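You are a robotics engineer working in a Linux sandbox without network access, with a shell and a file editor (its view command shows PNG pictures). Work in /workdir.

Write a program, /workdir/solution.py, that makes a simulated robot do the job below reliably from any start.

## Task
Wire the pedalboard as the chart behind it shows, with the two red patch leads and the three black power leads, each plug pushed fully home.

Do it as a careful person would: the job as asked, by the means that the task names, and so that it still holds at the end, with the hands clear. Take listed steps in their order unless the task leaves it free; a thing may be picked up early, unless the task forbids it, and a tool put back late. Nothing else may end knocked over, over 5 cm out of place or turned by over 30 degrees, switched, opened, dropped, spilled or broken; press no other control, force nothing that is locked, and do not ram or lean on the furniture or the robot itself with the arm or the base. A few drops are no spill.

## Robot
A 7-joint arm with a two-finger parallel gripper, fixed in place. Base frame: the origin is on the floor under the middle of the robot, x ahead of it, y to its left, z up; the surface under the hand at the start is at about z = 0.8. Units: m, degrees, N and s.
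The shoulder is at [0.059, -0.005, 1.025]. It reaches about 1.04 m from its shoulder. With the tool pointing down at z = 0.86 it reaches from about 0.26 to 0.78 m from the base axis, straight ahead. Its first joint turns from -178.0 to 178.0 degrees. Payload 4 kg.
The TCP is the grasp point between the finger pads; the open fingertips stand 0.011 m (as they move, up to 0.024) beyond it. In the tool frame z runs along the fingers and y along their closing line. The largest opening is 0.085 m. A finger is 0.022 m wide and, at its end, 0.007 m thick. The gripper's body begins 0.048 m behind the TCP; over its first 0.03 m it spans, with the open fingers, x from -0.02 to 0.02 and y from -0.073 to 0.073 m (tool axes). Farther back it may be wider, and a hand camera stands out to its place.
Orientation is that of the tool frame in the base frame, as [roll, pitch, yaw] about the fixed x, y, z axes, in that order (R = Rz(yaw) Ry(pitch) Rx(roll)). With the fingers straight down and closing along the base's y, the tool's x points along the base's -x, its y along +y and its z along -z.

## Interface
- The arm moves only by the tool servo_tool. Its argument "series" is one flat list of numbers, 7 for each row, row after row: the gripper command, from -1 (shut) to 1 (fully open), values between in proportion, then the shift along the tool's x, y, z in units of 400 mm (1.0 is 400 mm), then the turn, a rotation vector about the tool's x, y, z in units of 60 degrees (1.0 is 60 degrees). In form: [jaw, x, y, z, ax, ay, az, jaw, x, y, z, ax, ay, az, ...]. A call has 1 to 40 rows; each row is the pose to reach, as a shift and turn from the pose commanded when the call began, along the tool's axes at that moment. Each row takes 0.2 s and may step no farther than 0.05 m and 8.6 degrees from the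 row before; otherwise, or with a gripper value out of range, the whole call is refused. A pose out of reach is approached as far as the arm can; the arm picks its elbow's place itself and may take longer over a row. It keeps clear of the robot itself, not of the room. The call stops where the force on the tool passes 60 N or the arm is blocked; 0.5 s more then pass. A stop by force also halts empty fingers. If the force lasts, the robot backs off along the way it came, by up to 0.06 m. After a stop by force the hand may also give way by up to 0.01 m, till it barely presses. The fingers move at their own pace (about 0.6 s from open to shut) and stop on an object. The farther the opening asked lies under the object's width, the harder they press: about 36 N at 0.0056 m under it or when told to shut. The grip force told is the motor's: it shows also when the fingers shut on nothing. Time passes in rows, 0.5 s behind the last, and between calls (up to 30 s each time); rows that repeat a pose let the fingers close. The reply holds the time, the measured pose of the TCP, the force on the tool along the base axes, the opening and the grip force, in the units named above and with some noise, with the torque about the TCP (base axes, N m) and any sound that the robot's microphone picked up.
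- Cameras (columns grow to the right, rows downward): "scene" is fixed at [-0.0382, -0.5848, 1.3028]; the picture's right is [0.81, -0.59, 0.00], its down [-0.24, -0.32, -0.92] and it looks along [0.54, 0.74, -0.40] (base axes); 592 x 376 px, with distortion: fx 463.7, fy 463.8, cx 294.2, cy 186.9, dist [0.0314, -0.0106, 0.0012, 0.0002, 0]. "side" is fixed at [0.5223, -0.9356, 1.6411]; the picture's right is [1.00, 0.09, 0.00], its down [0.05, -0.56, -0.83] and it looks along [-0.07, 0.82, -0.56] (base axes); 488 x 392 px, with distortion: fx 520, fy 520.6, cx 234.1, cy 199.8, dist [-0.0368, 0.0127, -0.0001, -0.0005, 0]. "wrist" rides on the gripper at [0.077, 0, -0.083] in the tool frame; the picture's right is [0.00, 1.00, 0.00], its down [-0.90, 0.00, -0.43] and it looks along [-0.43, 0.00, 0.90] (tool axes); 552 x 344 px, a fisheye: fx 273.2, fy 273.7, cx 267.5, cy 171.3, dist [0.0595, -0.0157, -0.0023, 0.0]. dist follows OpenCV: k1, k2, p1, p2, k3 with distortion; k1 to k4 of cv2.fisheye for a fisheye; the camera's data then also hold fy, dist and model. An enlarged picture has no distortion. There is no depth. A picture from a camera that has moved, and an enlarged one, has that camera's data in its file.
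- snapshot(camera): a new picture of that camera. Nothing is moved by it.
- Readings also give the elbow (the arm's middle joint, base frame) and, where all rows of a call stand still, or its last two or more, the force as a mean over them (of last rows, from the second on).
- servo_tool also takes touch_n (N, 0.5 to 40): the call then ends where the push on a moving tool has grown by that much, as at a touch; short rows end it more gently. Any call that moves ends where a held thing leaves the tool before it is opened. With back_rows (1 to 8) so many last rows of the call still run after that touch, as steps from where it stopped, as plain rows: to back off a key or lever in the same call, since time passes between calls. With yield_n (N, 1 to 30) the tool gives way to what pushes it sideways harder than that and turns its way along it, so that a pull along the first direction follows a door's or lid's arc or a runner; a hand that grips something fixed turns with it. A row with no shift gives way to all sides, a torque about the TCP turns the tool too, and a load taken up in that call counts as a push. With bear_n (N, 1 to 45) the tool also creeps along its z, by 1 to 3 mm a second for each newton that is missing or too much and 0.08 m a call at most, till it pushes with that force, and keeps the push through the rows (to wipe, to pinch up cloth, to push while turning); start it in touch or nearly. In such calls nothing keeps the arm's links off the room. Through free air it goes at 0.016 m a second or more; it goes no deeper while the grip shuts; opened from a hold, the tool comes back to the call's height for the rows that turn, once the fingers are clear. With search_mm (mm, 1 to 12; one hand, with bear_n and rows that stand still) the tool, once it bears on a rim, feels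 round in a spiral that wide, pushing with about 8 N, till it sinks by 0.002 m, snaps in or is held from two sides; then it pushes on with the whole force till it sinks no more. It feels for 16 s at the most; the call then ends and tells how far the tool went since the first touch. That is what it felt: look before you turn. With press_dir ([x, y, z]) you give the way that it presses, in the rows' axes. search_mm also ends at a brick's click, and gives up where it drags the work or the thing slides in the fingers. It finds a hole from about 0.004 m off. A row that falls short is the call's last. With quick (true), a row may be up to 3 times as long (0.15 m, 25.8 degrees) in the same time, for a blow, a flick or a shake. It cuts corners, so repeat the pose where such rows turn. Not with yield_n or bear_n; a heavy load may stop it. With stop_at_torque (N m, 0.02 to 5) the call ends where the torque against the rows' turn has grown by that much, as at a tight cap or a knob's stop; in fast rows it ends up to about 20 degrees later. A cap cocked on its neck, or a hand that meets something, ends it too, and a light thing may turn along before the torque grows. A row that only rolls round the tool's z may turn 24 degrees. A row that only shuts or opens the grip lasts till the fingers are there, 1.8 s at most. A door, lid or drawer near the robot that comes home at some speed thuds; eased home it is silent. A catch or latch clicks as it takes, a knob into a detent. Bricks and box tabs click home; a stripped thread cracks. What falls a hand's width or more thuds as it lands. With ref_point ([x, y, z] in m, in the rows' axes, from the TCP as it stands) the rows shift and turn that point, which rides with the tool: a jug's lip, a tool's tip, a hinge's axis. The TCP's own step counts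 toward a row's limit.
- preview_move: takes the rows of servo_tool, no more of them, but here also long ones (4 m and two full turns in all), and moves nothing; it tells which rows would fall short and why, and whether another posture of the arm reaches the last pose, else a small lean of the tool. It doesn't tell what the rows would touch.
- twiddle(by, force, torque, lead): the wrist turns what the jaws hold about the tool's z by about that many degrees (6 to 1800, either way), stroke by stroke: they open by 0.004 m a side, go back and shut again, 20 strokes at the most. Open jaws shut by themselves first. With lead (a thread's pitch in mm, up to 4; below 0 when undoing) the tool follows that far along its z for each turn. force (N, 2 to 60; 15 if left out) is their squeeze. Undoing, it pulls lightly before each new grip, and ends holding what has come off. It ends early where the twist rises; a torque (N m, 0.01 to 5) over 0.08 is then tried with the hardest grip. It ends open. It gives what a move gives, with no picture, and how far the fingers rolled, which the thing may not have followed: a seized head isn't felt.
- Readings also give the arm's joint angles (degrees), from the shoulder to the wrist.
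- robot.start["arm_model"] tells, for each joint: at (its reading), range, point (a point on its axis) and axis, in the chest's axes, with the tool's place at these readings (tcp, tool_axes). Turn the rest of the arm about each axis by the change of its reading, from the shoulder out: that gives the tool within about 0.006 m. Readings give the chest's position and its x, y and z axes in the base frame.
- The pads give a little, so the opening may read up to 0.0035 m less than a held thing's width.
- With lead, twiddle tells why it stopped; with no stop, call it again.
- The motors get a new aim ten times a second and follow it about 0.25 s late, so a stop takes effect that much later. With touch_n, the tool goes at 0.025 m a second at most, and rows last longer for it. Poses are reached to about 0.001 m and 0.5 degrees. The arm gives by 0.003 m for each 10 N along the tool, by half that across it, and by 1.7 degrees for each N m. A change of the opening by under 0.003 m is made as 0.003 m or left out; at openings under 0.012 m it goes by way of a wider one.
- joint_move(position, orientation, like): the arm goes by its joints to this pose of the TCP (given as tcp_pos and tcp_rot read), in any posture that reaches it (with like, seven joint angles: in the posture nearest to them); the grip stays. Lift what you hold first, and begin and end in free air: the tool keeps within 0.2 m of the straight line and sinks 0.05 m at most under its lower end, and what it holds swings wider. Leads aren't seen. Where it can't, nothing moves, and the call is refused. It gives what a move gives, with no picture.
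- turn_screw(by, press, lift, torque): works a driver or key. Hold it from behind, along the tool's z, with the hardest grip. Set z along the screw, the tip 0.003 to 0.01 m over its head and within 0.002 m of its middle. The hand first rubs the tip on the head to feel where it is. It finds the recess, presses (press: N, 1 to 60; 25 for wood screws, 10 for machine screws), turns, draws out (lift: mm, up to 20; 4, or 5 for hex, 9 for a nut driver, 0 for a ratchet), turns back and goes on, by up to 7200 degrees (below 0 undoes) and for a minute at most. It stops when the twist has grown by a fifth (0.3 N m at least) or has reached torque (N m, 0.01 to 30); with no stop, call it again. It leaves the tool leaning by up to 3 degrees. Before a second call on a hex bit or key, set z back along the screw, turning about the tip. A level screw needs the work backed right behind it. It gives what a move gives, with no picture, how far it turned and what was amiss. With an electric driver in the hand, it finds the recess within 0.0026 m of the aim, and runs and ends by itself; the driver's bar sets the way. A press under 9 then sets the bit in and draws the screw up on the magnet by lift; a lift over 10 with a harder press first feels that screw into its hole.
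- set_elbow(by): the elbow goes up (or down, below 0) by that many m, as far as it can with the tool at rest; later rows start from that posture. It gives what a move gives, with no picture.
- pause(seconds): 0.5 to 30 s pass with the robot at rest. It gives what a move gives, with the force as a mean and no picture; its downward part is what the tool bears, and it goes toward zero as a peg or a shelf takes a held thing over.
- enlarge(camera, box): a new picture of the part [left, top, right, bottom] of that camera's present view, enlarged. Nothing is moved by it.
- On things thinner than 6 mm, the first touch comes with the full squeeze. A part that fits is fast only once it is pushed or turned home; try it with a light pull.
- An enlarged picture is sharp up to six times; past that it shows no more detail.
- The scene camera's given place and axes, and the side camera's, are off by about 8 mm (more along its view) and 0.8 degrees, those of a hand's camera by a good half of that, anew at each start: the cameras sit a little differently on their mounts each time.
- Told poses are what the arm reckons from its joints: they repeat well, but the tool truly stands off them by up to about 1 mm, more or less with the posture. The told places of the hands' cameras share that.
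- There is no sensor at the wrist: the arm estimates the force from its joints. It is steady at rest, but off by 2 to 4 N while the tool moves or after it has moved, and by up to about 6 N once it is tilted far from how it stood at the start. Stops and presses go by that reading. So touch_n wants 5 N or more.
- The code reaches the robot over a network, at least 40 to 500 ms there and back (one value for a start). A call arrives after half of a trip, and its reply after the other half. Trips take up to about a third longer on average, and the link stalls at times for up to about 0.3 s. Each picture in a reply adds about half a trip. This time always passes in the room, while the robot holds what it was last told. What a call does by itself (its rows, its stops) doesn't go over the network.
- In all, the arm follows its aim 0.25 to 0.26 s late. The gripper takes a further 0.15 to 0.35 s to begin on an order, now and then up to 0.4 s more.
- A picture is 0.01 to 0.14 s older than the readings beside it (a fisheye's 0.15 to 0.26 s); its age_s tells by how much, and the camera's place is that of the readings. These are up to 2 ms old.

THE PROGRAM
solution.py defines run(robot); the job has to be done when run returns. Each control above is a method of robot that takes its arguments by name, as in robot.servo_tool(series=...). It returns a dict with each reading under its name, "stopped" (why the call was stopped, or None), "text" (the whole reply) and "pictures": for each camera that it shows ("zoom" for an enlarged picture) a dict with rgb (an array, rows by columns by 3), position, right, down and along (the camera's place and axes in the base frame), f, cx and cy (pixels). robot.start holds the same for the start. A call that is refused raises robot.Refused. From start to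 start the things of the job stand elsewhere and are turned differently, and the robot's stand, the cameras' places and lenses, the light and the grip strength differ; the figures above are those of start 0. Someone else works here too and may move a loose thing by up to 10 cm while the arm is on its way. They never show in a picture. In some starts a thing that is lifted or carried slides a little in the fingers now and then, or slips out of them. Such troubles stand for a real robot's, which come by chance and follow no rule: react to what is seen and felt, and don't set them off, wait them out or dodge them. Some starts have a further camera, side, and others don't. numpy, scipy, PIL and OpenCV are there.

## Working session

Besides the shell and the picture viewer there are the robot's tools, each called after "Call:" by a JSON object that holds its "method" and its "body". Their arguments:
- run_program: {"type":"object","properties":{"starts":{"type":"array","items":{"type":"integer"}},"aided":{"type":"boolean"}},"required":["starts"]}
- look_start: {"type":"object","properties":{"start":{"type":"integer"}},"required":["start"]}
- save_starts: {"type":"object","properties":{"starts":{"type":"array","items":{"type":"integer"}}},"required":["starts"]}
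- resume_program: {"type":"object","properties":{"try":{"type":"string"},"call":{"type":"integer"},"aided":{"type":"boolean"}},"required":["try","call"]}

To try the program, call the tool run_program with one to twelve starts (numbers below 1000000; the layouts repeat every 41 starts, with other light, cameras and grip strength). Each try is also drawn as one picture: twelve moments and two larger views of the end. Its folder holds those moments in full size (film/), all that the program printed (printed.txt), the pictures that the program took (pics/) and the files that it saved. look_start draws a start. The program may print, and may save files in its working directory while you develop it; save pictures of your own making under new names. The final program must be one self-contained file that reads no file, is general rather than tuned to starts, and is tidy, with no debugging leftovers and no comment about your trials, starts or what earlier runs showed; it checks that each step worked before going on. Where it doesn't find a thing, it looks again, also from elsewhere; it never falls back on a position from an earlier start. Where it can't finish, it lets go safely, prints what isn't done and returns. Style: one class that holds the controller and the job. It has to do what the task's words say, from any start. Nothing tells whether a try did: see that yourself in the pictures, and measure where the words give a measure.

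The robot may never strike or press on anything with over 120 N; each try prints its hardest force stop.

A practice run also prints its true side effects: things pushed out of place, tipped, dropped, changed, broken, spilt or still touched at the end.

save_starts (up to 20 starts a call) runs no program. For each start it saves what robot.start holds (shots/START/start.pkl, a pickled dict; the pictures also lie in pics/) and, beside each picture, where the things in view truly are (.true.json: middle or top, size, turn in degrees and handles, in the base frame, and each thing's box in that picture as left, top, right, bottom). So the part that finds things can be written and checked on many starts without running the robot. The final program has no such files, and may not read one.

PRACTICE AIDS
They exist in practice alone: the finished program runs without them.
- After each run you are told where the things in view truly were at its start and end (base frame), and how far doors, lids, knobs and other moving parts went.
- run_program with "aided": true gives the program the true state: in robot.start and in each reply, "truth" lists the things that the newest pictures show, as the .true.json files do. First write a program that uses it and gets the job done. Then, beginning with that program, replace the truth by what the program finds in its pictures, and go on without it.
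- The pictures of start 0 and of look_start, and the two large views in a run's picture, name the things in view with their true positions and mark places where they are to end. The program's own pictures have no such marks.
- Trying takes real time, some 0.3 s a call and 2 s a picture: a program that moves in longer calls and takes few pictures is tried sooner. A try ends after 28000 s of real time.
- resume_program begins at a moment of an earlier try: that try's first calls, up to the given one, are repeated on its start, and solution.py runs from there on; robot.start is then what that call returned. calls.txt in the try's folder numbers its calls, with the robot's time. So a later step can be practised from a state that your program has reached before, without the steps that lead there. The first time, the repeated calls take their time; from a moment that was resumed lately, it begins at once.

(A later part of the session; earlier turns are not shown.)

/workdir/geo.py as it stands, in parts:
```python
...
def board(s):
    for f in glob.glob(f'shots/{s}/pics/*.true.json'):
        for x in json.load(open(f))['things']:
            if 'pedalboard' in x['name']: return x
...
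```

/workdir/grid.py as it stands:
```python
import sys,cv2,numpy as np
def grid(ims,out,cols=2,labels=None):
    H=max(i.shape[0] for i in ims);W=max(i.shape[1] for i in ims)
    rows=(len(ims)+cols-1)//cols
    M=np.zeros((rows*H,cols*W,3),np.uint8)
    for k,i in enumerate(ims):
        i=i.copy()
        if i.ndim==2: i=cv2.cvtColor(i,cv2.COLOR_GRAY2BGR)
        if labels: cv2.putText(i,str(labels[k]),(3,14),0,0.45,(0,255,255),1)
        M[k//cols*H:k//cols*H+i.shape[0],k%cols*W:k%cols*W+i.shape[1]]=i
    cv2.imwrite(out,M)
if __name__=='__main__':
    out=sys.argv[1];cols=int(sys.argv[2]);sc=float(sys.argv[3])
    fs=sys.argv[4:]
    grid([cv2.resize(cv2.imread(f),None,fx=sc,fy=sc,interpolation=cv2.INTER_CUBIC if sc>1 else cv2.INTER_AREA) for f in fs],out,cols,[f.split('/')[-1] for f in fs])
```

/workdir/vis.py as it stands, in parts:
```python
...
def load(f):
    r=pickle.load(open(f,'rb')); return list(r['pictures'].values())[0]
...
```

View /workdir/tmp/a.png

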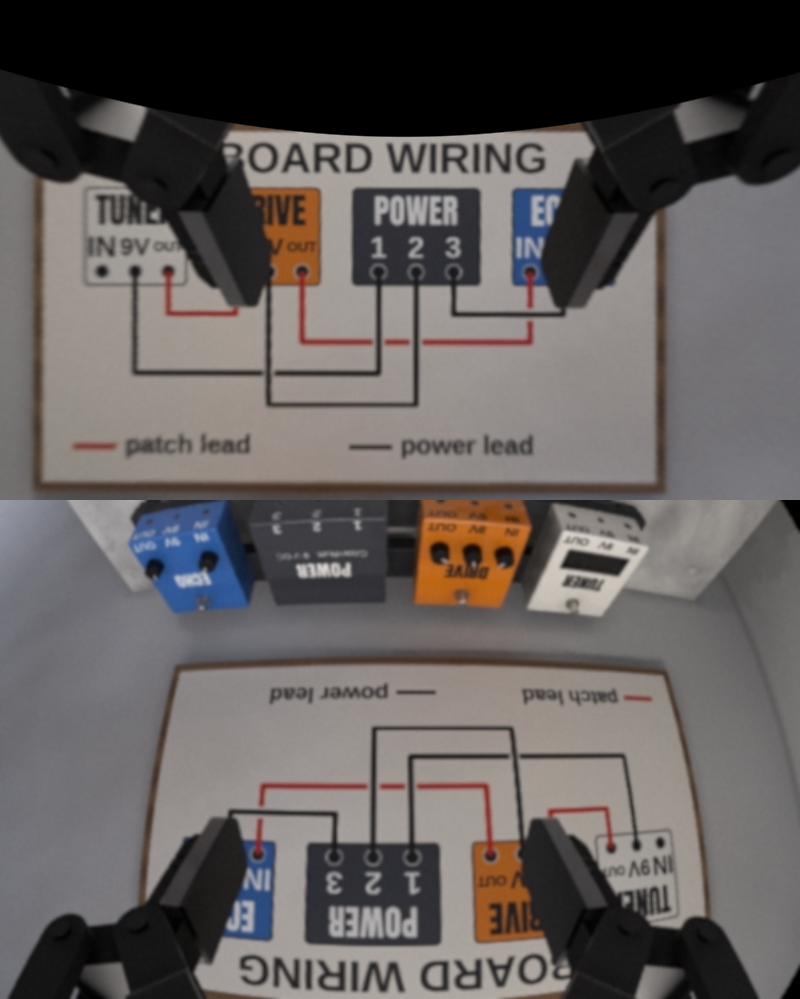

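```bash
cd /workdir; cat > src/00_head.py <<'E'
"""Wires a pedalboard as the chart behind it shows.

Lengths are in metres and angles in degrees. A pose is [x, y, z, heading, tilt, roll] in the base
frame: heading is the way a held plug points (the hand camera rides behind it), tilt swings the
fingers toward the heading and roll turns them about it. The board frame has its origin on the table
under the middle of the socket faces, x into the pedals and y to the left.
"""
from itertools import combinations
from types import SimpleNamespace

import cv2
import numpy as np
from scipy.optimize import least_squares
from scipy.sparse import csr_matrix
from scipy.sparse.csgraph import dijkstra
from scipy.spatial.transform import Rotation

FINGERS_DOWN = np.diag([-1.0, 1.0, -1.0])
UP = np.array([0.0, 0.0, 1.0])

# The pedalboard, from left to right.
SOCKET_NAMES = ['TUNER IN', 'TUNER 9V', 'TUNER OUT', 'DRIVE IN', 'DRIVE 9V', 'DRIVE OUT',
                'POWER 1', 'POWER 2', 'POWER 3', 'ECHO IN', 'ECHO 9V', 'ECHO OUT']
SOCKET_Y = np.array([0.2302, 0.1995, 0.1688, 0.1057, 0.0750, 0.0443,
                     -0.0274, -0.0622, -0.0970, -0.1688, -0.1995, -0.2302])
SOCKET_COLOUR = ['red', 'black', 'red'] * 2 + ['black'] * 3 + ['red', 'black', 'red']
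SOCKET_HEIGHT = 0.049
BOARD_HALF_LENGTH = 0.265
BOARD_DEPTH = 0.12
WALL_X = 0.16

# The plugs: lengths from the tip backward, the diameters, and the rim of the matching socket.
PLUGS = {
    'red': SimpleNamespace(shaft=0.030, body=0.030, boot=0.010, width=0.014, cable=0.0045,
                           grip=0.045, rim=0.0037),
    'black': SimpleNamespace(shaft=0.0095, body=0.0245, boot=0.010, width=0.011, cable=0.0035,
                             grip=0.026, rim=0.0032),
}

FULL_OPENING = 0.085
FINGER_REACH = 0.0242


class Unfinished(Exception):
    """The job can't be carried on."""


class PedalboardWiring:
    """The controller and the job."""

    def __init__(self, robot):
        self.robot = robot
        self.pose = np.zeros(6)
        self.jaw = 1.0
        self.note(robot.start)
        self.table = 0.8
        self.board = None
        self.wrist = robot.start['pictures']['wrist']
        self.wrist_place = self.axes.T @ (np.array(self.wrist['position']) - self.pose[:3])
        self.wrist_axes = self.axes.T @ self.camera_axes(self.wrist)
        self.wrist_error = np.zeros(6)
        self.filled = {}

E
cat > src/10_motion.py <<'E'
    # ------------------------------------------------------------------ moving

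    @staticmethod
    def rotation(pose):
        angles = [pose[3], -pose[4], pose[5]]
        return Rotation.from_euler('ZYX', angles, degrees=True).as_matrix() @ FINGERS_DOWN

    @staticmethod
    def direction(heading):
        return np.array([np.cos(np.radians(heading)), np.sin(np.radians(heading)), 0.0])

    @staticmethod
    def wrap(angle, middle=0.0):
        return (angle - middle + 180.0) % 360.0 - 180.0 + middle

    def note(self, reply):
        """Takes the readings of a reply over."""
        self.reading = reply
        self.axes = Rotation.from_euler('xyz', reply['tcp_rot'], degrees=True).as_matrix()
        yaw, pitch, roll = Rotation.from_matrix(self.axes @ FINGERS_DOWN).as_euler('ZYX', degrees=True)
        self.pose = np.array([*reply['tcp_pos'], self.wrap(yaw, self.pose[3]), -pitch, roll])
        return reply

    def servo(self, poses, **options):
        """One call of the servo, with a row for each pose."""
        series = []
        for pose in poses:
            shift = self.axes.T @ (pose[:3] - self.pose[:3])
            turn = Rotation.from_matrix(self.axes.T @ self.rotation(pose)).as_rotvec(degrees=True)
            series += [self.jaw, *(shift / 0.4), *(turn / 60.0)]
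        reply = self.robot.servo_tool(series=[float(value) for value in series], **options)
        self.pose[3] = (self.pose[3] + poses[-1][3]) / 2
        return self.note(reply)

    def move(self, *waypoints, step=0.04, turn=7.5, **options):
        """Goes through the waypoints in straight lines and tells whether it arrived."""
        poses, last = [], self.pose
        for waypoint in waypoints:
            change = np.asarray(waypoint, float) - last
            count = max(1, int(np.ceil(max(np.linalg.norm(change[:3]) / step,
                                           np.linalg.norm(change[3:]) / turn))))
            poses += [last + change * (k + 1) / count for k in range(count)]
            last = poses[-1]
        poses.append(last)
        while poses:
            count = 1
            while count < min(40, len(poses)) and abs(poses[count][3] - self.pose[3]) < 150:
                count += 1
            part, poses = poses[:count], poses[count:]
            reply = self.servo(part, **options)
            if reply['stopped'] or not self.is_at(part[-1]):
                return False
        return True

    def is_at(self, pose):
        return (np.linalg.norm(self.pose[:3] - pose[:3]) < 0.006
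                and np.abs(self.pose[3:] - pose[3:]).max() < 3.0)

    def set_opening(self, opening):
        """Sets the opening that the next move asks for."""
        self.jaw = float(np.clip(2 * opening / FULL_OPENING - 1, -1, 1))

    def tool_for(self, joints):
        """The tool's position and axes at the given joint angles."""
        model = self.robot.start['arm_model']
        turn, shift = np.eye(3), np.zeros(3)
        for axis, point, at, angle in zip(model['axis'], model['point'], model['at'], joints):
            step = Rotation.from_rotvec(np.multiply(axis, angle - at), degrees=True).as_matrix()
            shift = shift + turn @ (point - step @ point)
            turn = turn @ step
        position = turn @ model['tcp'] + shift + self.robot.start['chest position']
        return position, turn @ np.transpose(model['tool_axes'])

    def take_posture(self, joints, pose=None):
        """Goes by the joints to a posture, or to a pose in the posture nearest to it."""
        position, axes = self.tool_for(joints) if pose is None else (pose[:3], self.rotation(pose))
        try:
            reply = self.robot.joint_move(
                position=[float(value) for value in position],
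                orientation=Rotation.from_matrix(axes).as_euler('xyz', degrees=True).tolist(),
                like=[float(angle) for angle in joints])
        except self.robot.Refused:
            return False
        self.pose[3] = self.board[2]
        self.note(reply)
        return not reply['stopped'] and np.linalg.norm(self.pose[:3] - position) < 0.02

    def bearing(self, point):
        """The way to a point as seen from the arm's first joint."""
        offset = point[:2] - self.shoulder()[:2]
        return np.degrees(np.arctan2(offset[1], offset[0]))

    def shoulder(self):
        points, chest = self.robot.start['arm_model']['point'], self.robot.start['chest position']
        return np.array([points[0][0], points[0][1], points[1][2]]) + chest

    def turn_wrist_over(self):
        """Brings the camera behind the fingers, with the hand raised toward the chart."""
        bearing = self.bearing(self.to_base([0, 0, 0]))
        joints = self.reading['joint angles']
        folded = [bearing, -18, 0, 126, 0, 20, np.clip(joints[6], -150, 150)]
        if not self.take_posture(folded):
            self.take_posture(np.add(joints, folded) / 2)
            self.take_posture(folded)
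        if not self.take_posture([bearing, -20, 0, 122, -165, -16, -14]):
            raise Unfinished('the wrist could not be turned over')

    def take_working_posture(self, pose):
        """Goes to a pose with the elbow on the right, where the hand can turn far both ways."""
        joints = [self.bearing(pose) - 48, 26, -72, 91, -155, -81, -26]
        if not self.take_posture(joints, pose):
            if not (self.take_posture(joints) and self.move(pose)):
                raise Unfinished('the arm could not take its working posture')

    def to_base(self, point, board=None):
        """Board coordinates to base coordinates."""
        x, y, heading = self.board if board is None else board
        turn = Rotation.from_euler('z', heading, degrees=True).as_matrix()
        return np.asarray(point, float) @ turn.T + [x, y, self.table]

    def to_board(self, point):
        turn = Rotation.from_euler('z', self.board[2], degrees=True).as_matrix()
        return (np.asarray(point, float)[..., :3] - [*self.board[:2], self.table]) @ turn

    def board_pose(self, x, y, height, heading=0.0, tilt=0.0):
        return np.array([*self.to_base([x, y, height]), self.board[2] + heading, tilt, 0.0])

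E
cat > src/20_camera.py <<'E'
    # ------------------------------------------------------------------ cameras

    @staticmethod
    def camera_axes(picture):
        return np.column_stack([picture['right'], picture['down'], picture['along']])

    def corrected(self, picture, error):
        """The hand camera's picture with the error of its mount taken out."""
        axes = self.camera_axes(picture)
        right, down, along = (axes @ Rotation.from_rotvec(error[3:]).as_matrix()).T
        return dict(picture, position=picture['position'] + axes @ error[:3],
                    right=right, down=down, along=along)

    def project(self, picture, points):
        """The pixels at which points appear."""
        local = (np.asarray(points, float) - picture['position']) @ self.camera_axes(picture)
        x, y, z = np.moveaxis(local, -1, 0)
        if picture.get('model') == 'fisheye':
            radius = np.hypot(x, y) + 1e-12
            angle = np.arctan2(radius, z)
            scale = angle * np.polyval([*picture['dist'][::-1], 1], angle ** 2) / radius
            x, y = x * scale, y * scale
        else:
            x, y = x / np.maximum(z, 1e-3), y / np.maximum(z, 1e-3)
            if 'dist' in picture:
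                k1, k2, p1, p2, k3 = picture['dist']
                r2 = np.minimum(x * x + y * y, 1.5)
                scale = np.polyval([k3, k2, k1, 1], r2)
                x, y = (x * scale + 2 * p1 * x * y + p2 * (r2 + 2 * x * x),
                        y * scale + 2 * p2 * x * y + p1 * (r2 + 2 * y * y))
        return np.stack([picture['f'] * x + picture['cx'],
                         picture.get('fy', picture['f']) * y + picture['cy']], -1)

    def rectify(self, picture, origin, across, down, columns, rows):
        """What a picture shows of a plane, and which part of that plane it covers."""
        grid = (origin + np.arange(columns)[None, :, None] * across
                + np.arange(rows)[:, None, None] * down)
        pixels = self.project(picture, grid).astype(np.float32)
        height, width = picture['rgb'].shape[:2]
        covered = ((pixels > 0.5) & (pixels < [width - 1.5, height - 1.5])).all(-1)
        image = cv2.remap(picture['rgb'], pixels[..., 0], pixels[..., 1], cv2.INTER_LINEAR,
                          borderMode=cv2.BORDER_REPLICATE)
        return image, covered

    def snapshot(self, camera='wrist'):
        picture = self.robot.snapshot(camera=camera)['pictures'][camera]
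        return self.corrected(picture, self.wrist_error) if camera == 'wrist' else picture

    def zoom(self, points, camera=None):
        """An enlarged picture that takes in the points, from the hand camera or a fixed one."""
        if camera is None:
            right, down, along = (self.axes @ self.wrist_axes).T
            view = self.corrected(dict(self.wrist, position=self.pose[:3] + self.axes @ self.wrist_place,
                                       right=right, down=down, along=along), self.wrist_error)
        else:
            view = self.robot.start['pictures'][camera]
        pixels = self.project(view, points)
        size = np.array(view['rgb'].shape[1::-1])
        low = np.clip(pixels.min(0), 0, size - 40)
        high = np.clip(pixels.max(0), low + 40, size)
        box = [int(value) for value in (*low, *high)]
        picture = self.robot.enlarge(camera=camera or 'wrist', box=box)['pictures']['zoom']
        return picture if camera else self.corrected(picture, self.wrist_error)

    @staticmethod
    def white_balanced(image):
        """The image as floats, scaled so that its bright grey parts read one."""
        pixels = image.reshape(-1, 3)[::7].astype(np.float32) + 1
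        value = pixels.mean(1)
        grey = (value >= np.percentile(value, 55)) & (np.ptp(pixels, axis=1) < 0.45 * value)
        return image.astype(np.float32) / np.median(pixels[grey] if grey.any() else pixels, axis=0)

    @staticmethod
    def disc(diameter):
        size = max(1, int(round(diameter)) | 1)
        return cv2.getStructuringElement(cv2.MORPH_ELLIPSE, (size, size))

E
cat > src/30_board.py <<'E'
    # ------------------------------------------------------------------ the board

    def colour_patches(self, image, resolution, least_area):
        """The blue and the orange patches of an image, each as [left, top, width, height, area, x, y]."""
        hue, saturation, value = cv2.split(cv2.cvtColor(image, cv2.COLOR_RGB2HSV))
        patches = []
        for low, high, least_saturation in ((195, 245, 0.45), (16, 45, 0.6)):
            mask = (hue > low) & (hue < high) & (saturation > least_saturation) & (value > 0.15)
            kernel = np.ones((int(0.018 / resolution) | 1,) * 2, np.uint8)
            mask = cv2.morphologyEx(mask.astype(np.uint8), cv2.MORPH_CLOSE, kernel)
            mask = cv2.morphologyEx(mask, cv2.MORPH_OPEN, kernel)
            _, _, stats, middles = cv2.connectedComponentsWithStats(mask)
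            patches.append([patch for patch in np.hstack([stats, middles])[1:]
                            if least_area < patch[4] * resolution ** 2 < 0.04])
        return patches

    def board_by_colour(self, picture):
        """The board's rough place, from the blue and the orange pedal, or None."""
        resolution, origin = 0.003, np.array([-1.05, -1.05, self.table + 0.068])
        balanced = dict(picture, rgb=self.white_balanced(picture['rgb']))
        image, covered = self.rectify(balanced, origin, np.array([resolution, 0, 0]),
                                      np.array([0, resolution, 0]), 700, 700)
        blues, oranges = self.colour_patches(image * covered[..., None], resolution, 0.004)
        spacing = SOCKET_Y[4] - SOCKET_Y[10]
        pairs = [(origin[:2] + blue[5:] * resolution, origin[:2] + orange[5:] * resolution)
                 for blue in blues for orange in oranges]
        misfits = [abs(np.linalg.norm(orange - blue) - spacing) for blue, orange in pairs]
        if not pairs or min(misfits) > 0.06:
            return None
        blue, orange = pairs[np.argmin(misfits)]
        left = (orange - blue) / np.linalg.norm(orange - blue)
        ahead = np.array([left[1], -left[0]])
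        middle = (blue + orange) / 2 - left * (SOCKET_Y[4] + SOCKET_Y[10]) / 2 - ahead * 0.05
        return np.array([*middle, np.degrees(np.arctan2(ahead[1], ahead[0]))])

    def socket(self, index, board=None):
        return self.to_base([0, SOCKET_Y[index], SOCKET_HEIGHT], board)

    @staticmethod
    def ring_scores(image, radius):
        """For each pixel, how much it looks like the middle of a dark hole of that radius."""
        grey = cv2.GaussianBlur(np.log(image.astype(np.float32).mean(2) + 10), (0, 0), 1.0)
        gx, gy = cv2.Sobel(grey, cv2.CV_32F, 1, 0) / 8, cv2.Sobel(grey, cv2.CV_32F, 0, 1) / 8
        weight = 1 / (np.hypot(gx, gy) + 0.02)
        reach = int(radius + 4)
        y, x = np.mgrid[-reach:reach + 1, -reach:reach + 1].astype(np.float32)
        distance = np.hypot(x, y) + 1e-6
        ring = np.exp(-(distance - radius) ** 2 / 2)
        ring /= ring.sum() * distance
        return cv2.filter2D(gx * weight, -1, ring * x) + cv2.filter2D(gy * weight, -1, ring * y)

    def find_sockets(self, picture, sockets, reach):
        """Searches a picture for sockets near their expected places. Gives {socket: pixel}."""
        resolution = 0.0002
        margin, slack = int(0.006 / resolution), int(0.0016 / resolution)
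        half = int(reach / resolution) + margin
        across, down = self.direction(self.board[2] - 90) * resolution, -UP * resolution
        scores = {}
        for index in sockets:
            image, covered = self.rectify(picture, self.socket(index) - half * (across + down),
                                          across, down, 2 * half + 1, 2 * half + 1)
            radius = PLUGS[SOCKET_COLOUR[index]].rim / resolution
            scores[index] = self.ring_scores(image, radius) * covered
        joint = sum(cv2.dilate(score, self.disc(2 * slack)) + 0.1 * score for score in scores.values())
        best = np.array(cv2.minMaxLoc(joint[margin:-margin, margin:-margin])[3]) + margin
        found = {}
        for index, score in scores.items():
            x, y = best - 2 * slack
            _, peak, _, (dx, dy) = cv2.minMaxLoc(score[y:y + 4 * slack + 1, x:x + 4 * slack + 1])
            if peak > 0.4:
                near = np.maximum(score[y + dy - 3:y + dy + 4, x + dx - 3:x + dx + 4] - 0.75 * peak, 0)
                middle = np.array([near.sum(0), near.sum(1)]) @ np.arange(-3, 4) / near.sum()
                column, row = middle + [x + dx, y + dy] - half
                found[index] = self.project(picture, self.socket(index) + column * across + row * down)
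        return found

    def look_at_sockets(self, sockets, heading=0.0, distance=0.085, height=0.14, reach=0.02):
        """Views neighbouring sockets from the front. Gives a list of (picture, socket, pixel)."""
        x, y, _ = [0, SOCKET_Y[sockets].mean(), 0] - distance * self.direction(heading)
        if not self.move(self.board_pose(x, y, height, heading)):
            return []
        span = np.ptp(SOCKET_Y[sockets]) / 2 + reach + 0.008
        picture = self.zoom(self.to_base([[0, SOCKET_Y[sockets].mean() + side * span, SOCKET_HEIGHT + rise]
                                          for side in (-1, 1) for rise in (-0.025, 0.025)]))
        return [(picture, *item) for item in self.find_sockets(picture, sockets, reach).items()]

    def fit_board(self, sightings, with_camera=False):
        """Fits the board's place, and if asked the camera's mount, to sightings of sockets."""
        def misfits(values):
            error = values[3:] if with_camera else np.zeros(6)
            parts = [(self.project(self.corrected(picture, error), self.socket(index, values[:3])) - pixel)
                     * 0.2 / picture['f'] / 0.0003 for picture, index, pixel in sightings]
            return np.concatenate([*parts, error[:3] / 0.005, error[3:] / 0.01,
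                                   [(values[2] - self.board[2]) / 5]])

        start = np.r_[self.board, np.zeros(6 if with_camera else 0)]
        fit = least_squares(misfits, start, loss='soft_l1', x_scale='jac')
        self.board = fit.x[:3]
        if with_camera:
            self.wrist_error = self.wrist_error + fit.x[3:]
        return np.median(np.linalg.norm(fit.fun[:2 * len(sightings)].reshape(-1, 2), axis=1)) * 0.0003

    def overview_pose(self):
        return self.board_pose(-0.13, 0.0, 0.33, tilt=18.0)

    def calibrate(self):
        """Measures the board's place and the error of the hand camera's mount together."""
        sightings = []
        views = [(1, 0, 0.085, 0.14), (0, 0, 0.085, 0.14), (1, -35, 0.085, 0.14), (1, 35, 0.085, 0.14),
                 (1, 0, 0.13, 0.22), (2, 0, 0.04, 0.125), (3, -30, 0.085, 0.14), (3, 0, 0.085, 0.14),
                 (3, 30, 0.085, 0.14)]
        for number, (pedal, heading, distance, height) in enumerate(views):
            sockets = list(range(3 * pedal, 3 * pedal + 3))
            seen = self.look_at_sockets(sockets, heading, distance, height)
            if len(seen) == 3:
                sightings += seen
                self.fit_board(sightings)
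        return len(sightings) >= 18 and self.fit_board(sightings, with_camera=True) < 0.001

E
cat > build.sh <<'E'
#!/bin/bash
# usage: build.sh [dev file]
cd /workdir
cat src/[0-9]*.py > solution.py
if [ -n "$1" ]; then cat devlog.py "$1" >> solution.py; else cat src/tail.py >> solution.py; fi
python3 -m py_compile solution.py && wc -l solution.py
E
chmod +x build.sh
cat > devlog.py <<'E'

import pickle, time
np.set_printoptions(precision=4, suppress=True, linewidth=220)
SKIP=('time','tcp_pos','tcp_rot','force','moment','opening','gripper_force','joint angles','elbow','stopped','text','truth','pictures','chest position','chest axes','arm_model',"joints allow a turn about the tool's z of")
class Logged:
    def __init__(s, robot):
        s.r=robot; s.start=robot.start; s.Refused=robot.Refused; s.n=0; s.npic=0; s.job=None; s.truth=robot.start.get('truth')
    def __getattr__(s, name):
        f=getattr(s.r,name)
        def g(**kw):
            try: r=f(**kw)
            except s.Refused as e:
                print('  REFUSED',name,e); raise
            s.n+=1
            if r.get('truth'): s.truth=r['truth']
            if r.get('pictures'):
                s.npic+=1; print(f'  #{s.n} {name} {kw}')
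            else:
                j=s.job; p=np.array(r['tcp_pos'])
                b=j.to_board(p) if j is not None and j.board is not None else p
                o={k:v for k,v in kw.items() if k not in('series','position','orientation','like')}
                print(f"  #{s.n} t{r['time']} {name[:5]}{len(kw.get('series',[]))//7} {o or ''} b={b} rot={r['tcp_rot']} F={r['force']} op={r['opening']} q={np.round(r['joint angles']).astype(int)}",r['stopped'] or '',{k:v for k,v in r.items() if k not in SKIP} or '')
            return r
        return g
def dump(name,obj): pickle.dump(obj,open(name+'.pkl','wb'))
def true_board(log):
    t=log.truth; t=t['things'] if isinstance(t,dict) else t
    for x in t or []:
        if x['name']=='pedalboard': return x
E
cat > d1.py <<'E'
def run(robot):
    log=Logged(robot); j=PedalboardWiring(log); log.job=j
    j.board=j.board_by_colour(robot.start['pictures']['scene']); print('coarse',j.board)
    j.turn_wrist_over()
    chart=j.snapshot()
    j.take_working_posture(j.overview_pose())
    ov=j.snapshot(); b=j.board_by_colour(ov); print('overview',b)
    if b is not None: j.board=b
    S=[]; f0=j.look_at_sockets
    def las(*a,**k):
        r=f0(*a,**k); S.extend(r); print('seen',[x[1] for x in r],j.board); return r
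    j.look_at_sockets=las
    ok=j.calibrate(); print('CAL',ok,j.board,j.wrist_error[:3],np.degrees(j.wrist_error[3:]))
    print('TRUE',true_board(log))
    j.move(j.board_pose(-0.11,0,0.31))
    top=j.snapshot()
    tiles=[j.zoom(j.to_base([[x,y+dy,0] for x in(0.0,-0.28) for dy in(-0.19,0.19)])) for y in (-0.34,0,0.34)]
    dump('data',dict(chart=chart,ov=ov,S=S,top=top,tiles=tiles,board=j.board,err=j.wrist_error,truth=log.truth,start={k:v for k,v in robot.start.items()}))
E
./build.sh d1.py
```

```text
433 solution.py
```

Call:
{"method": "run_program", "body": {"starts": [1,24,37], "aided": true}}

```text
start 1: the program ran to its end; ended at 44 s after 28 calls; force stops 0; side effects: none; picture: runs/012_start1/film.png
truly, at the start (base frame, m): red patch lead middle [0.268, 0.468, 0.803]; patch plug middle [0.321, 0.361, 0.807], turned 138.0 degrees; patch plug middle [0.359, 0.391, 0.807], turned -152.0 degrees; red patch lead middle [0.6, 0.155, 0.803]; patch plug middle [0.495, 0.213, 0.807], turned -148.0 degrees; patch plug middle [0.526, 0.25, 0.807], turned -156.0 degrees; black power lead middle [0.159, 0.457, 0.802]; power plug middle [0.192, 0.35, 0.805], turned -162.0 degrees; power plug middle [0.234, 0.373, 0.805], turned 50.0 degrees; black power lead middle [0.414, 0.184, 0.802]; power plug middle [0.311, 0.227, 0.805], turned -133.0 degrees; power plug middle [0.339, 0.266, 0.805], turned 77.0 degrees; black power lead middle [0.585, 0.056, 0.802]; power plug middle [0.479, 0.09, 0.805], turned -129.0 degrees; power plug middle [0.503, 0.132, 0.805], turned 82.0 degrees
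truly, at the end (base frame, m): red patch lead middle [0.268, 0.468, 0.803]; patch plug middle [0.321, 0.361, 0.807], turned 138.0 degrees; patch plug middle [0.359, 0.391, 0.807], turned -152.0 degrees; red patch lead middle [0.6, 0.155, 0.803]; patch plug middle [0.495, 0.213, 0.807], turned -148.0 degrees; patch plug middle [0.526, 0.25, 0.807], turned -156.0 degrees; black power lead middle [0.159, 0.457, 0.802]; power plug middle [0.192, 0.35, 0.805], turned -162.0 degrees; power plug middle [0.234, 0.373, 0.805], turned 50.0 degrees; black power lead middle [0.414, 0.184, 0.802]; power plug middle [0.311, 0.227, 0.805], turned -133.0 degrees; power plug middle [0.339, 0.266, 0.805], turned 77.0 degrees; black power lead middle [0.585, 0.056, 0.802]; power plug middle [0.479, 0.09, 0.805], turned -129.0 degrees; power plug middle [0.503, 0.132, 0.805], turned 82.0 degrees; pedalboard middle [0.541, 0.387, 0.845], turned -41.0 degrees
131.4] F=[0.0, 0.5, 0.3] op=0.085 q=[  27   41  -58   88 -144  -71  -42]  
  #9 enlarge {'camera': 'wrist', 'box': [192, 235, 339, 275]}
seen [0, 1, 2] [ 0.5017  0.3483 48.1323]
  #10 t25.8 servo6  b=[-0.0698  0.1236  0.1402] rot=[179.8, 0.0, -166.6] F=[0.3, -0.6, 1.1] op=0.085 q=[  22   38  -49   87 -150  -69  -63]  
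  #11 enlarge {'camera': 'wrist', 'box': [211, 205, 333, 301]}
seen [3, 4, 5] [ 0.5017  0.3488 48.4422]
  #12 t28.9 servo11  b=[-0.0696  0.0261  0.1406] rot=[-179.9, -0.1, -96.6] F=[0.3, -1.0, 1.9] op=0.085 q=[   5   47  -67   85 -136  -77    8]  
  #13 enlarge {'camera': 'wrist', 'box': [200, 205, 322, 301]}
seen [3, 4, 5] [ 0.5022  0.3484 48.4467]
  #14 t31.1 servo6  b=[-0.13    0.0757  0.2198] rot=[-180.0, -0.2, -132.3] F=[0.1, 0.2, 0.2] op=0.085 q=[   4   31  -65   89 -152  -78  -25]  
  #15 enlarge {'camera': 'wrist', 'box': [213, 224, 318, 264]}
seen [3, 4, 5] [ 0.5     0.3465 47.6671]
  #16 t33.3 servo6  b=[-0.0396 -0.0625  0.1255] rot=[-179.9, -0.1, -132.2] F=[1.1, -0.6, 0.9] op=0.085 q=[   3   49  -57   76 -139  -76  -12]  
  #17 enlarge {'camera': 'wrist', 'box': [172, 202, 361, 243]}
seen [6, 7, 8] [ 0.501   0.3474 48.027 ]
  #18 t35.3 servo5  b=[-0.0741 -0.1576  0.1402] rot=[179.8, 0.3, -161.6] F=[0.3, -0.3, -0.8] op=0.085 q=[  -5   46  -52   74 -145  -76  -27]  
  #19 enlarge {'camera': 'wrist', 'box': [208, 208, 336, 297]}
seen [9, 10, 11] [ 0.5018  0.348  48.3702]
  #20 t37.5 servo6  b=[-0.085  -0.1992  0.1395] rot=[179.9, -0.2, -131.5] F=[2.1, -0.9, 1.3] op=0.085 q=[ -10   50  -58   70 -139  -80    5]  
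  #21 enlarge {'camera': 'wrist', 'box': [192, 236, 339, 276]}
seen [9, 10, 11] [ 0.5021  0.3478 48.4056]
  #22 t39.4 servo5  b=[-0.0735 -0.2422  0.1406] rot=[-179.7, 0.0, -101.5] F=[1.0, -1.9, 1.4] op=0.085 q=[ -11   56  -62   61 -133  -86   38]  
  #23 enlarge {'camera': 'wrist', 'box': [198, 209, 326, 297]}
seen [9, 10, 11] [ 0.5023  0.3479 48.4838]
CAL True [ 0.5019  0.3429 48.4639] [-0.0029 -0.0029  0.002 ] [-0.0637 -0.1974 -0.0924]
TRUE {'name': 'pedalboard', 'centre': [0.541, 0.387, 0.845], 'size': [0.53, 0.12, 0.09], 'yaw': -41.0, 'tilt': 0, 'foot_top_z': [0.8, 0.89]}
  #24 t42.5 servo9  b=[-0.1095  0.0003  0.3101] rot=[179.9, 0.0, -131.7] F=[1.3, -0.6, 0.1] op=0.085 q=[   0   30  -64   70 -153  -95  -10]  
  #25 snapshot {'camera': 'wrist'}
  #26 enlarge {'camera': 'wrist', 'box': [0, 0, 177, 172]}
  #27 enlarge {'camera': 'wrist', 'box': [135, 0, 403, 172]}
  #28 enlarge {'camera': 'wrist', 'box': [361, 0, 547, 172]}

start 24: the program ran to its end; ended at 44 s after 28 calls; force stops 0; side effects: none; picture: runs/012_start24/film.png
truly, at the start (base frame, m): red patch lead middle [0.287, 0.639, 0.803]; patch plug middle [0.337, 0.531, 0.807], turned 136.0 degrees; patch plug middle [0.375, 0.559, 0.807], turned -154.0 degrees; red patch lead middle [0.579, 0.269, 0.803]; patch plug middle [0.504, 0.362, 0.807], turned -170.0 degrees; patch plug middle [0.546, 0.384, 0.807], turned -174.0 degrees; black power lead middle [0.109, 0.669, 0.802]; power plug middle [0.134, 0.56, 0.805], turned -174.0 degrees; power plug middle [0.177, 0.581, 0.805], turned -162.0 degrees; black power lead middle [0.351, 0.312, 0.802]; power plug middle [0.289, 0.405, 0.806], turned 22.0 degrees; power plug middle [0.333, 0.422, 0.806], turned 22.0 degrees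; black power lead middle [0.552, 0.179, 0.802]; power plug middle [0.465, 0.248, 0.805], turned -152.0 degrees; power plug middle [0.502, 0.278, 0.805], turned 54.0 degrees; pedalboard middle [0.53, 0.555, 0.845], turned -44.0 degrees
truly, at the end (base frame, m): red patch lead middle [0.287, 0.639, 0.803]; patch plug middle [0.337, 0.531, 0.807], turned 136.0 degrees; patch plug middle [0.375, 0.559, 0.807], turned -154.0 degrees; red patch lead middle [0.579, 0.269, 0.803]; patch plug middle [0.504, 0.362, 0.807], turned -170.0 degrees; patch plug middle [0.546, 0.384, 0.807], turned -174.0 degrees; black power lead middle [0.109, 0.669, 0.802]; power plug middle [0.134, 0.56, 0.805], turned -174.0 degrees; power plug middle [0.177, 0.581, 0.805], turned -162.0 degrees; black power lead middle [0.351, 0.312, 0.802]; power plug middle [0.289, 0.405, 0.806], turned 22.0 degrees; power plug middle [0.333, 0.422, 0.806], turned 22.0 degrees; black power lead middle [0.552, 0.179, 0.802]; power plug middle [0.465, 0.248, 0.805], turned -152.0 degrees; power plug middle [0.502, 0.278, 0.805], turned 54.0 degrees; pedalboard middle [0.53, 0.555, 0.845], turned -44.0 degrees
-0.7, -0.3, -0.1] op=0.0852 q=[  51   60  -59   48 -133  -91  -45]  
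  #9 enlarge {'camera': 'wrist', 'box': [194, 235, 342, 275]}
seen [0, 1, 2] [ 0.4876  0.5107 46.1061]
  #10 t24.8 servo6  b=[-0.0691  0.1234  0.1403] rot=[179.8, -0.1, -169.0] F=[-1.6, 0.4, 0.5] op=0.0852 q=[  43   57  -55   52 -137  -87  -73]  
  #11 enlarge {'camera': 'wrist', 'box': [213, 205, 335, 301]}
seen [3, 4, 5] [ 0.4874  0.511  46.2058]
  #12 t28.1 servo11  b=[-0.0693  0.0261  0.1408] rot=[-179.9, -0.1, -98.5] F=[0.2, -0.7, 2.1] op=0.0852 q=[  30   59  -68   58 -127  -90    0]  
  #13 enlarge {'camera': 'wrist', 'box': [202, 205, 323, 301]}
seen [3, 4, 5] [ 0.4874  0.511  46.1931]
  #14 t30.4 servo6  b=[-0.1308  0.0759  0.2196] rot=[-179.8, 0.1, -133.8] F=[-0.5, -0.7, 1.1] op=0.0852 q=[  32   48  -66   63 -137  -92  -40]  
  #15 enlarge {'camera': 'wrist', 'box': [215, 224, 320, 264]}
seen [3, 4, 5] [ 0.4873  0.5107 46.1406]
  #16 t32.7 servo6  b=[-0.0401 -0.0628  0.1244] rot=[-179.9, -0.1, -134.1] F=[0.4, 0.0, -0.4] op=0.0852 q=[  25   60  -61   52 -130  -89  -23]  
  #17 enlarge {'camera': 'wrist', 'box': [175, 204, 365, 245]}
seen [6, 7, 8] [ 0.4871  0.5104 46.027 ]
  #18 t35.0 servo6  b=[-0.0737 -0.1574  0.14  ] rot=[179.7, 0.1, -164.2] F=[0.9, 0.4, 0.1] op=0.0852 q=[  14   55  -58   59 -136  -85  -44]  
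  #19 enlarge {'camera': 'wrist', 'box': [209, 209, 338, 298]}
seen [9, 10, 11] [ 0.4868  0.5099 45.8401]
  #20 t37.2 servo6  b=[-0.085  -0.1993  0.1394] rot=[179.9, 0.0, -134.0] F=[-0.3, -0.2, -1.0] op=0.0852 q=[   8   58  -65   58 -130  -88  -12]  
  #21 enlarge {'camera': 'wrist', 'box': [194, 236, 342, 276]}
seen [9, 10, 11] [ 0.4871  0.5103 46.0544]
  #22 t39.5 servo6  b=[-0.0733 -0.242   0.1401] rot=[179.9, -0.2, -103.7] F=[-0.2, -1.1, 0.6] op=0.0852 q=[   7   62  -68   50 -125  -93   23]  
  #23 enlarge {'camera': 'wrist', 'box': [199, 210, 327, 298]}
seen [9, 10, 11] [ 0.4873  0.5104 46.159 ]
CAL True [ 0.4881  0.5103 46.1508] [0.0007 0.0025 0.0111] [-0.2823 -0.2913  0.0875]
TRUE {'name': 'pedalboard', 'centre': [0.53, 0.555, 0.845], 'size': [0.53, 0.12, 0.09], 'yaw': -44.0, 'tilt': 0, 'foot_top_z': [0.8, 0.89]}
  #24 t42.4 servo9  b=[-0.1094  0.0008  0.3101] rot=[-179.7, 0.1, -134.0] F=[1.2, 0.2, 1.0] op=0.0852 q=[  32   46  -64   43 -137 -108  -25]  
  #25 snapshot {'camera': 'wrist'}
  #26 enlarge {'camera': 'wrist', 'box': [0, 0, 176, 169]}
  #27 enlarge {'camera': 'wrist', 'box': [132, 0, 405, 168]}
  #28 enlarge {'camera': 'wrist', 'box': [363, 0, 551, 168]}

start 37: the program ran to its end; ended at 49 s after 28 calls; force stops 0; side effects: none; picture: runs/012_start37/film.png
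truly, at the start (base frame, m): red patch lead middle [0.308, 0.492, 0.803]; patch plug middle [0.362, 0.385, 0.807], turned 138.0 degrees; patch plug middle [0.399, 0.415, 0.807], turned -152.0 degrees; red patch lead middle [0.529, 0.211, 0.804]; patch plug middle [0.458, 0.308, 0.807], turned 27.0 degrees; patch plug middle [0.502, 0.326, 0.807], turned 26.0 degrees; black power lead middle [0.098, 0.525, 0.802]; power plug middle [0.17, 0.439, 0.805], turned -138.0 degrees; power plug middle [0.199, 0.477, 0.805], turned 148.0 degrees; black power lead middle [0.427, 0.247, 0.802]; power plug middle [0.325, 0.292, 0.805], turned -135.0 degrees; power plug middle [0.353, 0.331, 0.805], turned 78.0 degrees; black power lead middle [0.565, 0.133, 0.803]; power plug middle [0.456, 0.167, 0.805], turned -125.0 degrees; power plug middle [0.473, 0.178, 0.806], turned -24.0 degrees
truly, at the end (base frame, m): red patch lead middle [0.308, 0.492, 0.803]; patch plug middle [0.362, 0.385, 0.807], turned 138.0 degrees; patch plug middle [0.399, 0.415, 0.807], turned -152.0 degrees; red patch lead middle [0.529, 0.211, 0.804]; patch plug middle [0.458, 0.308, 0.807], turned 27.0 degrees; patch plug middle [0.502, 0.326, 0.807], turned 26.0 degrees; black power lead middle [0.098, 0.525, 0.802]; power plug middle [0.17, 0.439, 0.805], turned -138.0 degrees; power plug middle [0.199, 0.477, 0.805], turned 148.0 degrees; black power lead middle [0.427, 0.247, 0.802]; power plug middle [0.325, 0.292, 0.805], turned -135.0 degrees; power plug middle [0.353, 0.331, 0.805], turned 78.0 degrees; black power lead middle [0.565, 0.133, 0.803]; power plug middle [0.456, 0.167, 0.805], turned -125.0 degrees; power plug middle [0.473, 0.178, 0.806], turned -24.0 degrees; pedalboard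 middle [0.486, 0.498, 0.845], turned -42.0 degrees
0.1, -131.4] F=[-0.8, 0.8, -1.0] op=0.0852 q=[  47   50  -53   68 -142  -80  -47]  
  #9 enlarge {'camera': 'wrist', 'box': [194, 235, 341, 275]}
seen [0, 1, 2] [ 0.4504  0.4661 48.6612]
  #10 t26.9 servo6  b=[-0.0692  0.1235  0.1398] rot=[179.7, -0.2, -166.4] F=[-0.1, 0.8, 1.0] op=0.0852 q=[  40   46  -47   70 -148  -76  -72]  
  #11 enlarge {'camera': 'wrist', 'box': [210, 206, 333, 302]}
seen [3, 4, 5] [ 0.4499  0.4662 48.4042]
  #12 t30.4 servo11  b=[-0.0698  0.0264  0.1392] rot=[180.0, 0.0, -96.9] F=[0.5, 1.2, 0.8] op=0.0852 q=[  24   50  -63   74 -136  -80   -1]  
  #13 enlarge {'camera': 'wrist', 'box': [200, 207, 323, 302]}
seen [4, 5] [ 0.4515  0.4648 48.4005]
  #14 t32.9 servo6  b=[-0.1305  0.0752  0.2208] rot=[-179.9, 0.2, -131.5] F=[0.4, -0.4, 0.4] op=0.0852 q=[  27   37  -60   77 -148  -83  -37]  
  #15 enlarge {'camera': 'wrist', 'box': [215, 223, 319, 263]}
seen [3, 4, 5] [ 0.4515  0.4648 48.4005]
  #16 t35.5 servo6  b=[-0.0397 -0.0625  0.1246] rot=[180.0, -0.3, -131.4] F=[0.0, 0.9, 0.4] op=0.0852 q=[  20   52  -55   68 -139  -79  -21]  
  #17 enlarge {'camera': 'wrist', 'box': [172, 204, 362, 245]}
seen [7, 8] [ 0.4507  0.4649 48.2894]
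  #18 t38.1 servo6  b=[-0.0741 -0.157   0.1406] rot=[-179.9, 0.0, -161.8] F=[0.7, 0.2, -0.7] op=0.0852 q=[  10   46  -50   72 -145  -77  -40]  
  #19 enlarge {'camera': 'wrist', 'box': [209, 210, 337, 298]}
seen [9, 10, 11] [ 0.4507  0.4649 48.2894]
  #20 t40.7 servo6  b=[-0.0847 -0.2001  0.1391] rot=[179.8, 0.0, -131.7] F=[1.1, 0.4, 0.7] op=0.0852 q=[   3   50  -57   71 -140  -80   -8]  
  #21 enlarge {'camera': 'wrist', 'box': [194, 236, 342, 276]}
seen [9, 10, 11] [ 0.452   0.4644 48.467 ]
  #22 t43.3 servo6  b=[-0.0737 -0.2413  0.1402] rot=[-179.8, 0.0, -101.6] F=[0.2, -0.1, 1.3] op=0.0852 q=[   1   54  -62   64 -134  -84   25]  
  #23 enlarge {'camera': 'wrist', 'box': [197, 210, 326, 298]}
seen [9, 10] [ 0.4515  0.4644 48.3185]
CAL True [ 0.4443  0.4531 48.2696] [-0.0028 -0.0062  0.0089] [ 0.2778 -0.2562  0.3518]
TRUE {'name': 'pedalboard', 'centre': [0.486, 0.498, 0.845], 'size': [0.53, 0.12, 0.09], 'yaw': -42.0, 'tilt': 0, 'foot_top_z': [0.8, 0.89]}
  #24 t46.5 servo9  b=[-0.1103  0.0001  0.3099] rot=[180.0, 0.2, -131.8] F=[0.8, 0.3, 0.4] op=0.0852 q=[  20   34  -61   63 -150  -97  -24]  
  #25 snapshot {'camera': 'wrist'}
  #26 enlarge {'camera': 'wrist', 'box': [0, 0, 177, 176]}
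  #27 enlarge {'camera': 'wrist', 'box': [132, 0, 405, 176]}
  #28 enlarge {'camera': 'wrist', 'box': [363, 0, 550, 175]}
```

```bash
cd /workdir; python3 - <<'E'
import pickle,cv2
from grid import grid
ims=[]
for s in (1,24,37):
    d=pickle.load(open(f'runs/012_start{s}/data.pkl','rb'))
    ims+=[d[k]['rgb'][:,:,::-1] for k in('chart','ov','top')]
    print([ (t['rgb'].shape,t['f'],t['cx'],t['cy']) for t in d['tiles']])
ims+=[cv2.resize(t['rgb'][:,:,::-1],(344,344)) for t in d['tiles']]
grid(ims,'tmp/a.png',3)
E
ls runs/012_start37/pics | head -40; head -12 runs/012_start37/printed.txt
```

```text
[((552, 552, 3), 404.9, 690.0, 495.7), ((552, 552, 3), 459.2, 272.1, 451.6), ((552, 552, 3), 257.0, 0.7, 550.9)]
[((552, 552, 3), 406.2, 692.1, 498.8), ((552, 552, 3), 449.3, 273.4, 451.7), ((552, 552, 3), 258.9, -3.4, 555.0)]
[((552, 552, 3), 404.9, 690.0, 491.5), ((552, 552, 3), 449.3, 273.4, 444.8), ((552, 552, 3), 255.0, 4.9, 546.7)]
000_scene.json
000_scene.png
000_side.json
000_side.png
000_wrist.json
000_wrist.png
005_wrist.json
005_wrist.png
007_wrist.json
007_wrist.png
010_zoom.json
010_zoom.png
012_zoom.json
012_zoom.png
015_zoom.json
015_zoom.png
017_zoom.json
017_zoom.png
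020_zoom.json
020_zoom.png
022_zoom.json
022_zoom.png
025_zoom.json
025_zoom.png
027_zoom.json
027_zoom.png
030_zoom.json
030_zoom.png
032_wrist.json
032_wrist.png
033_zoom.json
033_zoom.png
034_zoom.json
034_zoom.png
035_zoom.json
035_zoom.png
coarse [ 0.442   0.4754 47.4323]
  #1 t5.1 joint0  b=[-0.1963 -0.0116  0.3372] rot=[140.6, 37.0, 177.5] F=[-1.2, -1.8, -1.2] op=0.0852 q=[ 53 -18   1 126   2  20 138]  
  #2 t14.4 joint0  b=[-0.1708 -0.0331  0.4124] rot=[-175.1, 62.4, -127.6] F=[-1.9, -2.1, -2.0] op=0.0852 q=[  55  -20    3  122 -161  -16  -18]  
  #3 snapshot {'camera': 'wrist'}
  #4 t19.0 joint0  b=[-0.13   -0.      0.3304] rot=[179.9, 17.9, -132.4] F=[0.0, -1.0, -0.7] op=0.0852 q=[   6   22  -71   81 -151  -75  -28]  
  #5 snapshot {'camera': 'wrist'}
overview [ 0.4505  0.4658 48.0923]
  #6 t21.8 servo7  b=[-0.0851  0.0748  0.1386] rot=[-179.8, 0.0, -132.2] F=[0.6, 0.8, 0.1] op=0.0852 q=[  31   46  -56   76 -142  -76  -39]  
  #7 enlarge {'camera': 'wrist', 'box': [194, 237, 342, 277]}
seen [3, 4, 5] [ 0.4505  0.4658 48.0923]
  #8 t24.3 servo5  b=[-0.0849  0.1993  0.1414] rot=[-179.9, 0.1, -131.4] F=[-0.8, 0.8, -1.0] op=0.0852 q=[  47   50  -53   68 -142  -80  -47]  
  #9 enlarge {'camera': 'wrist', 'box': [194, 235, 341, 275]}
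```

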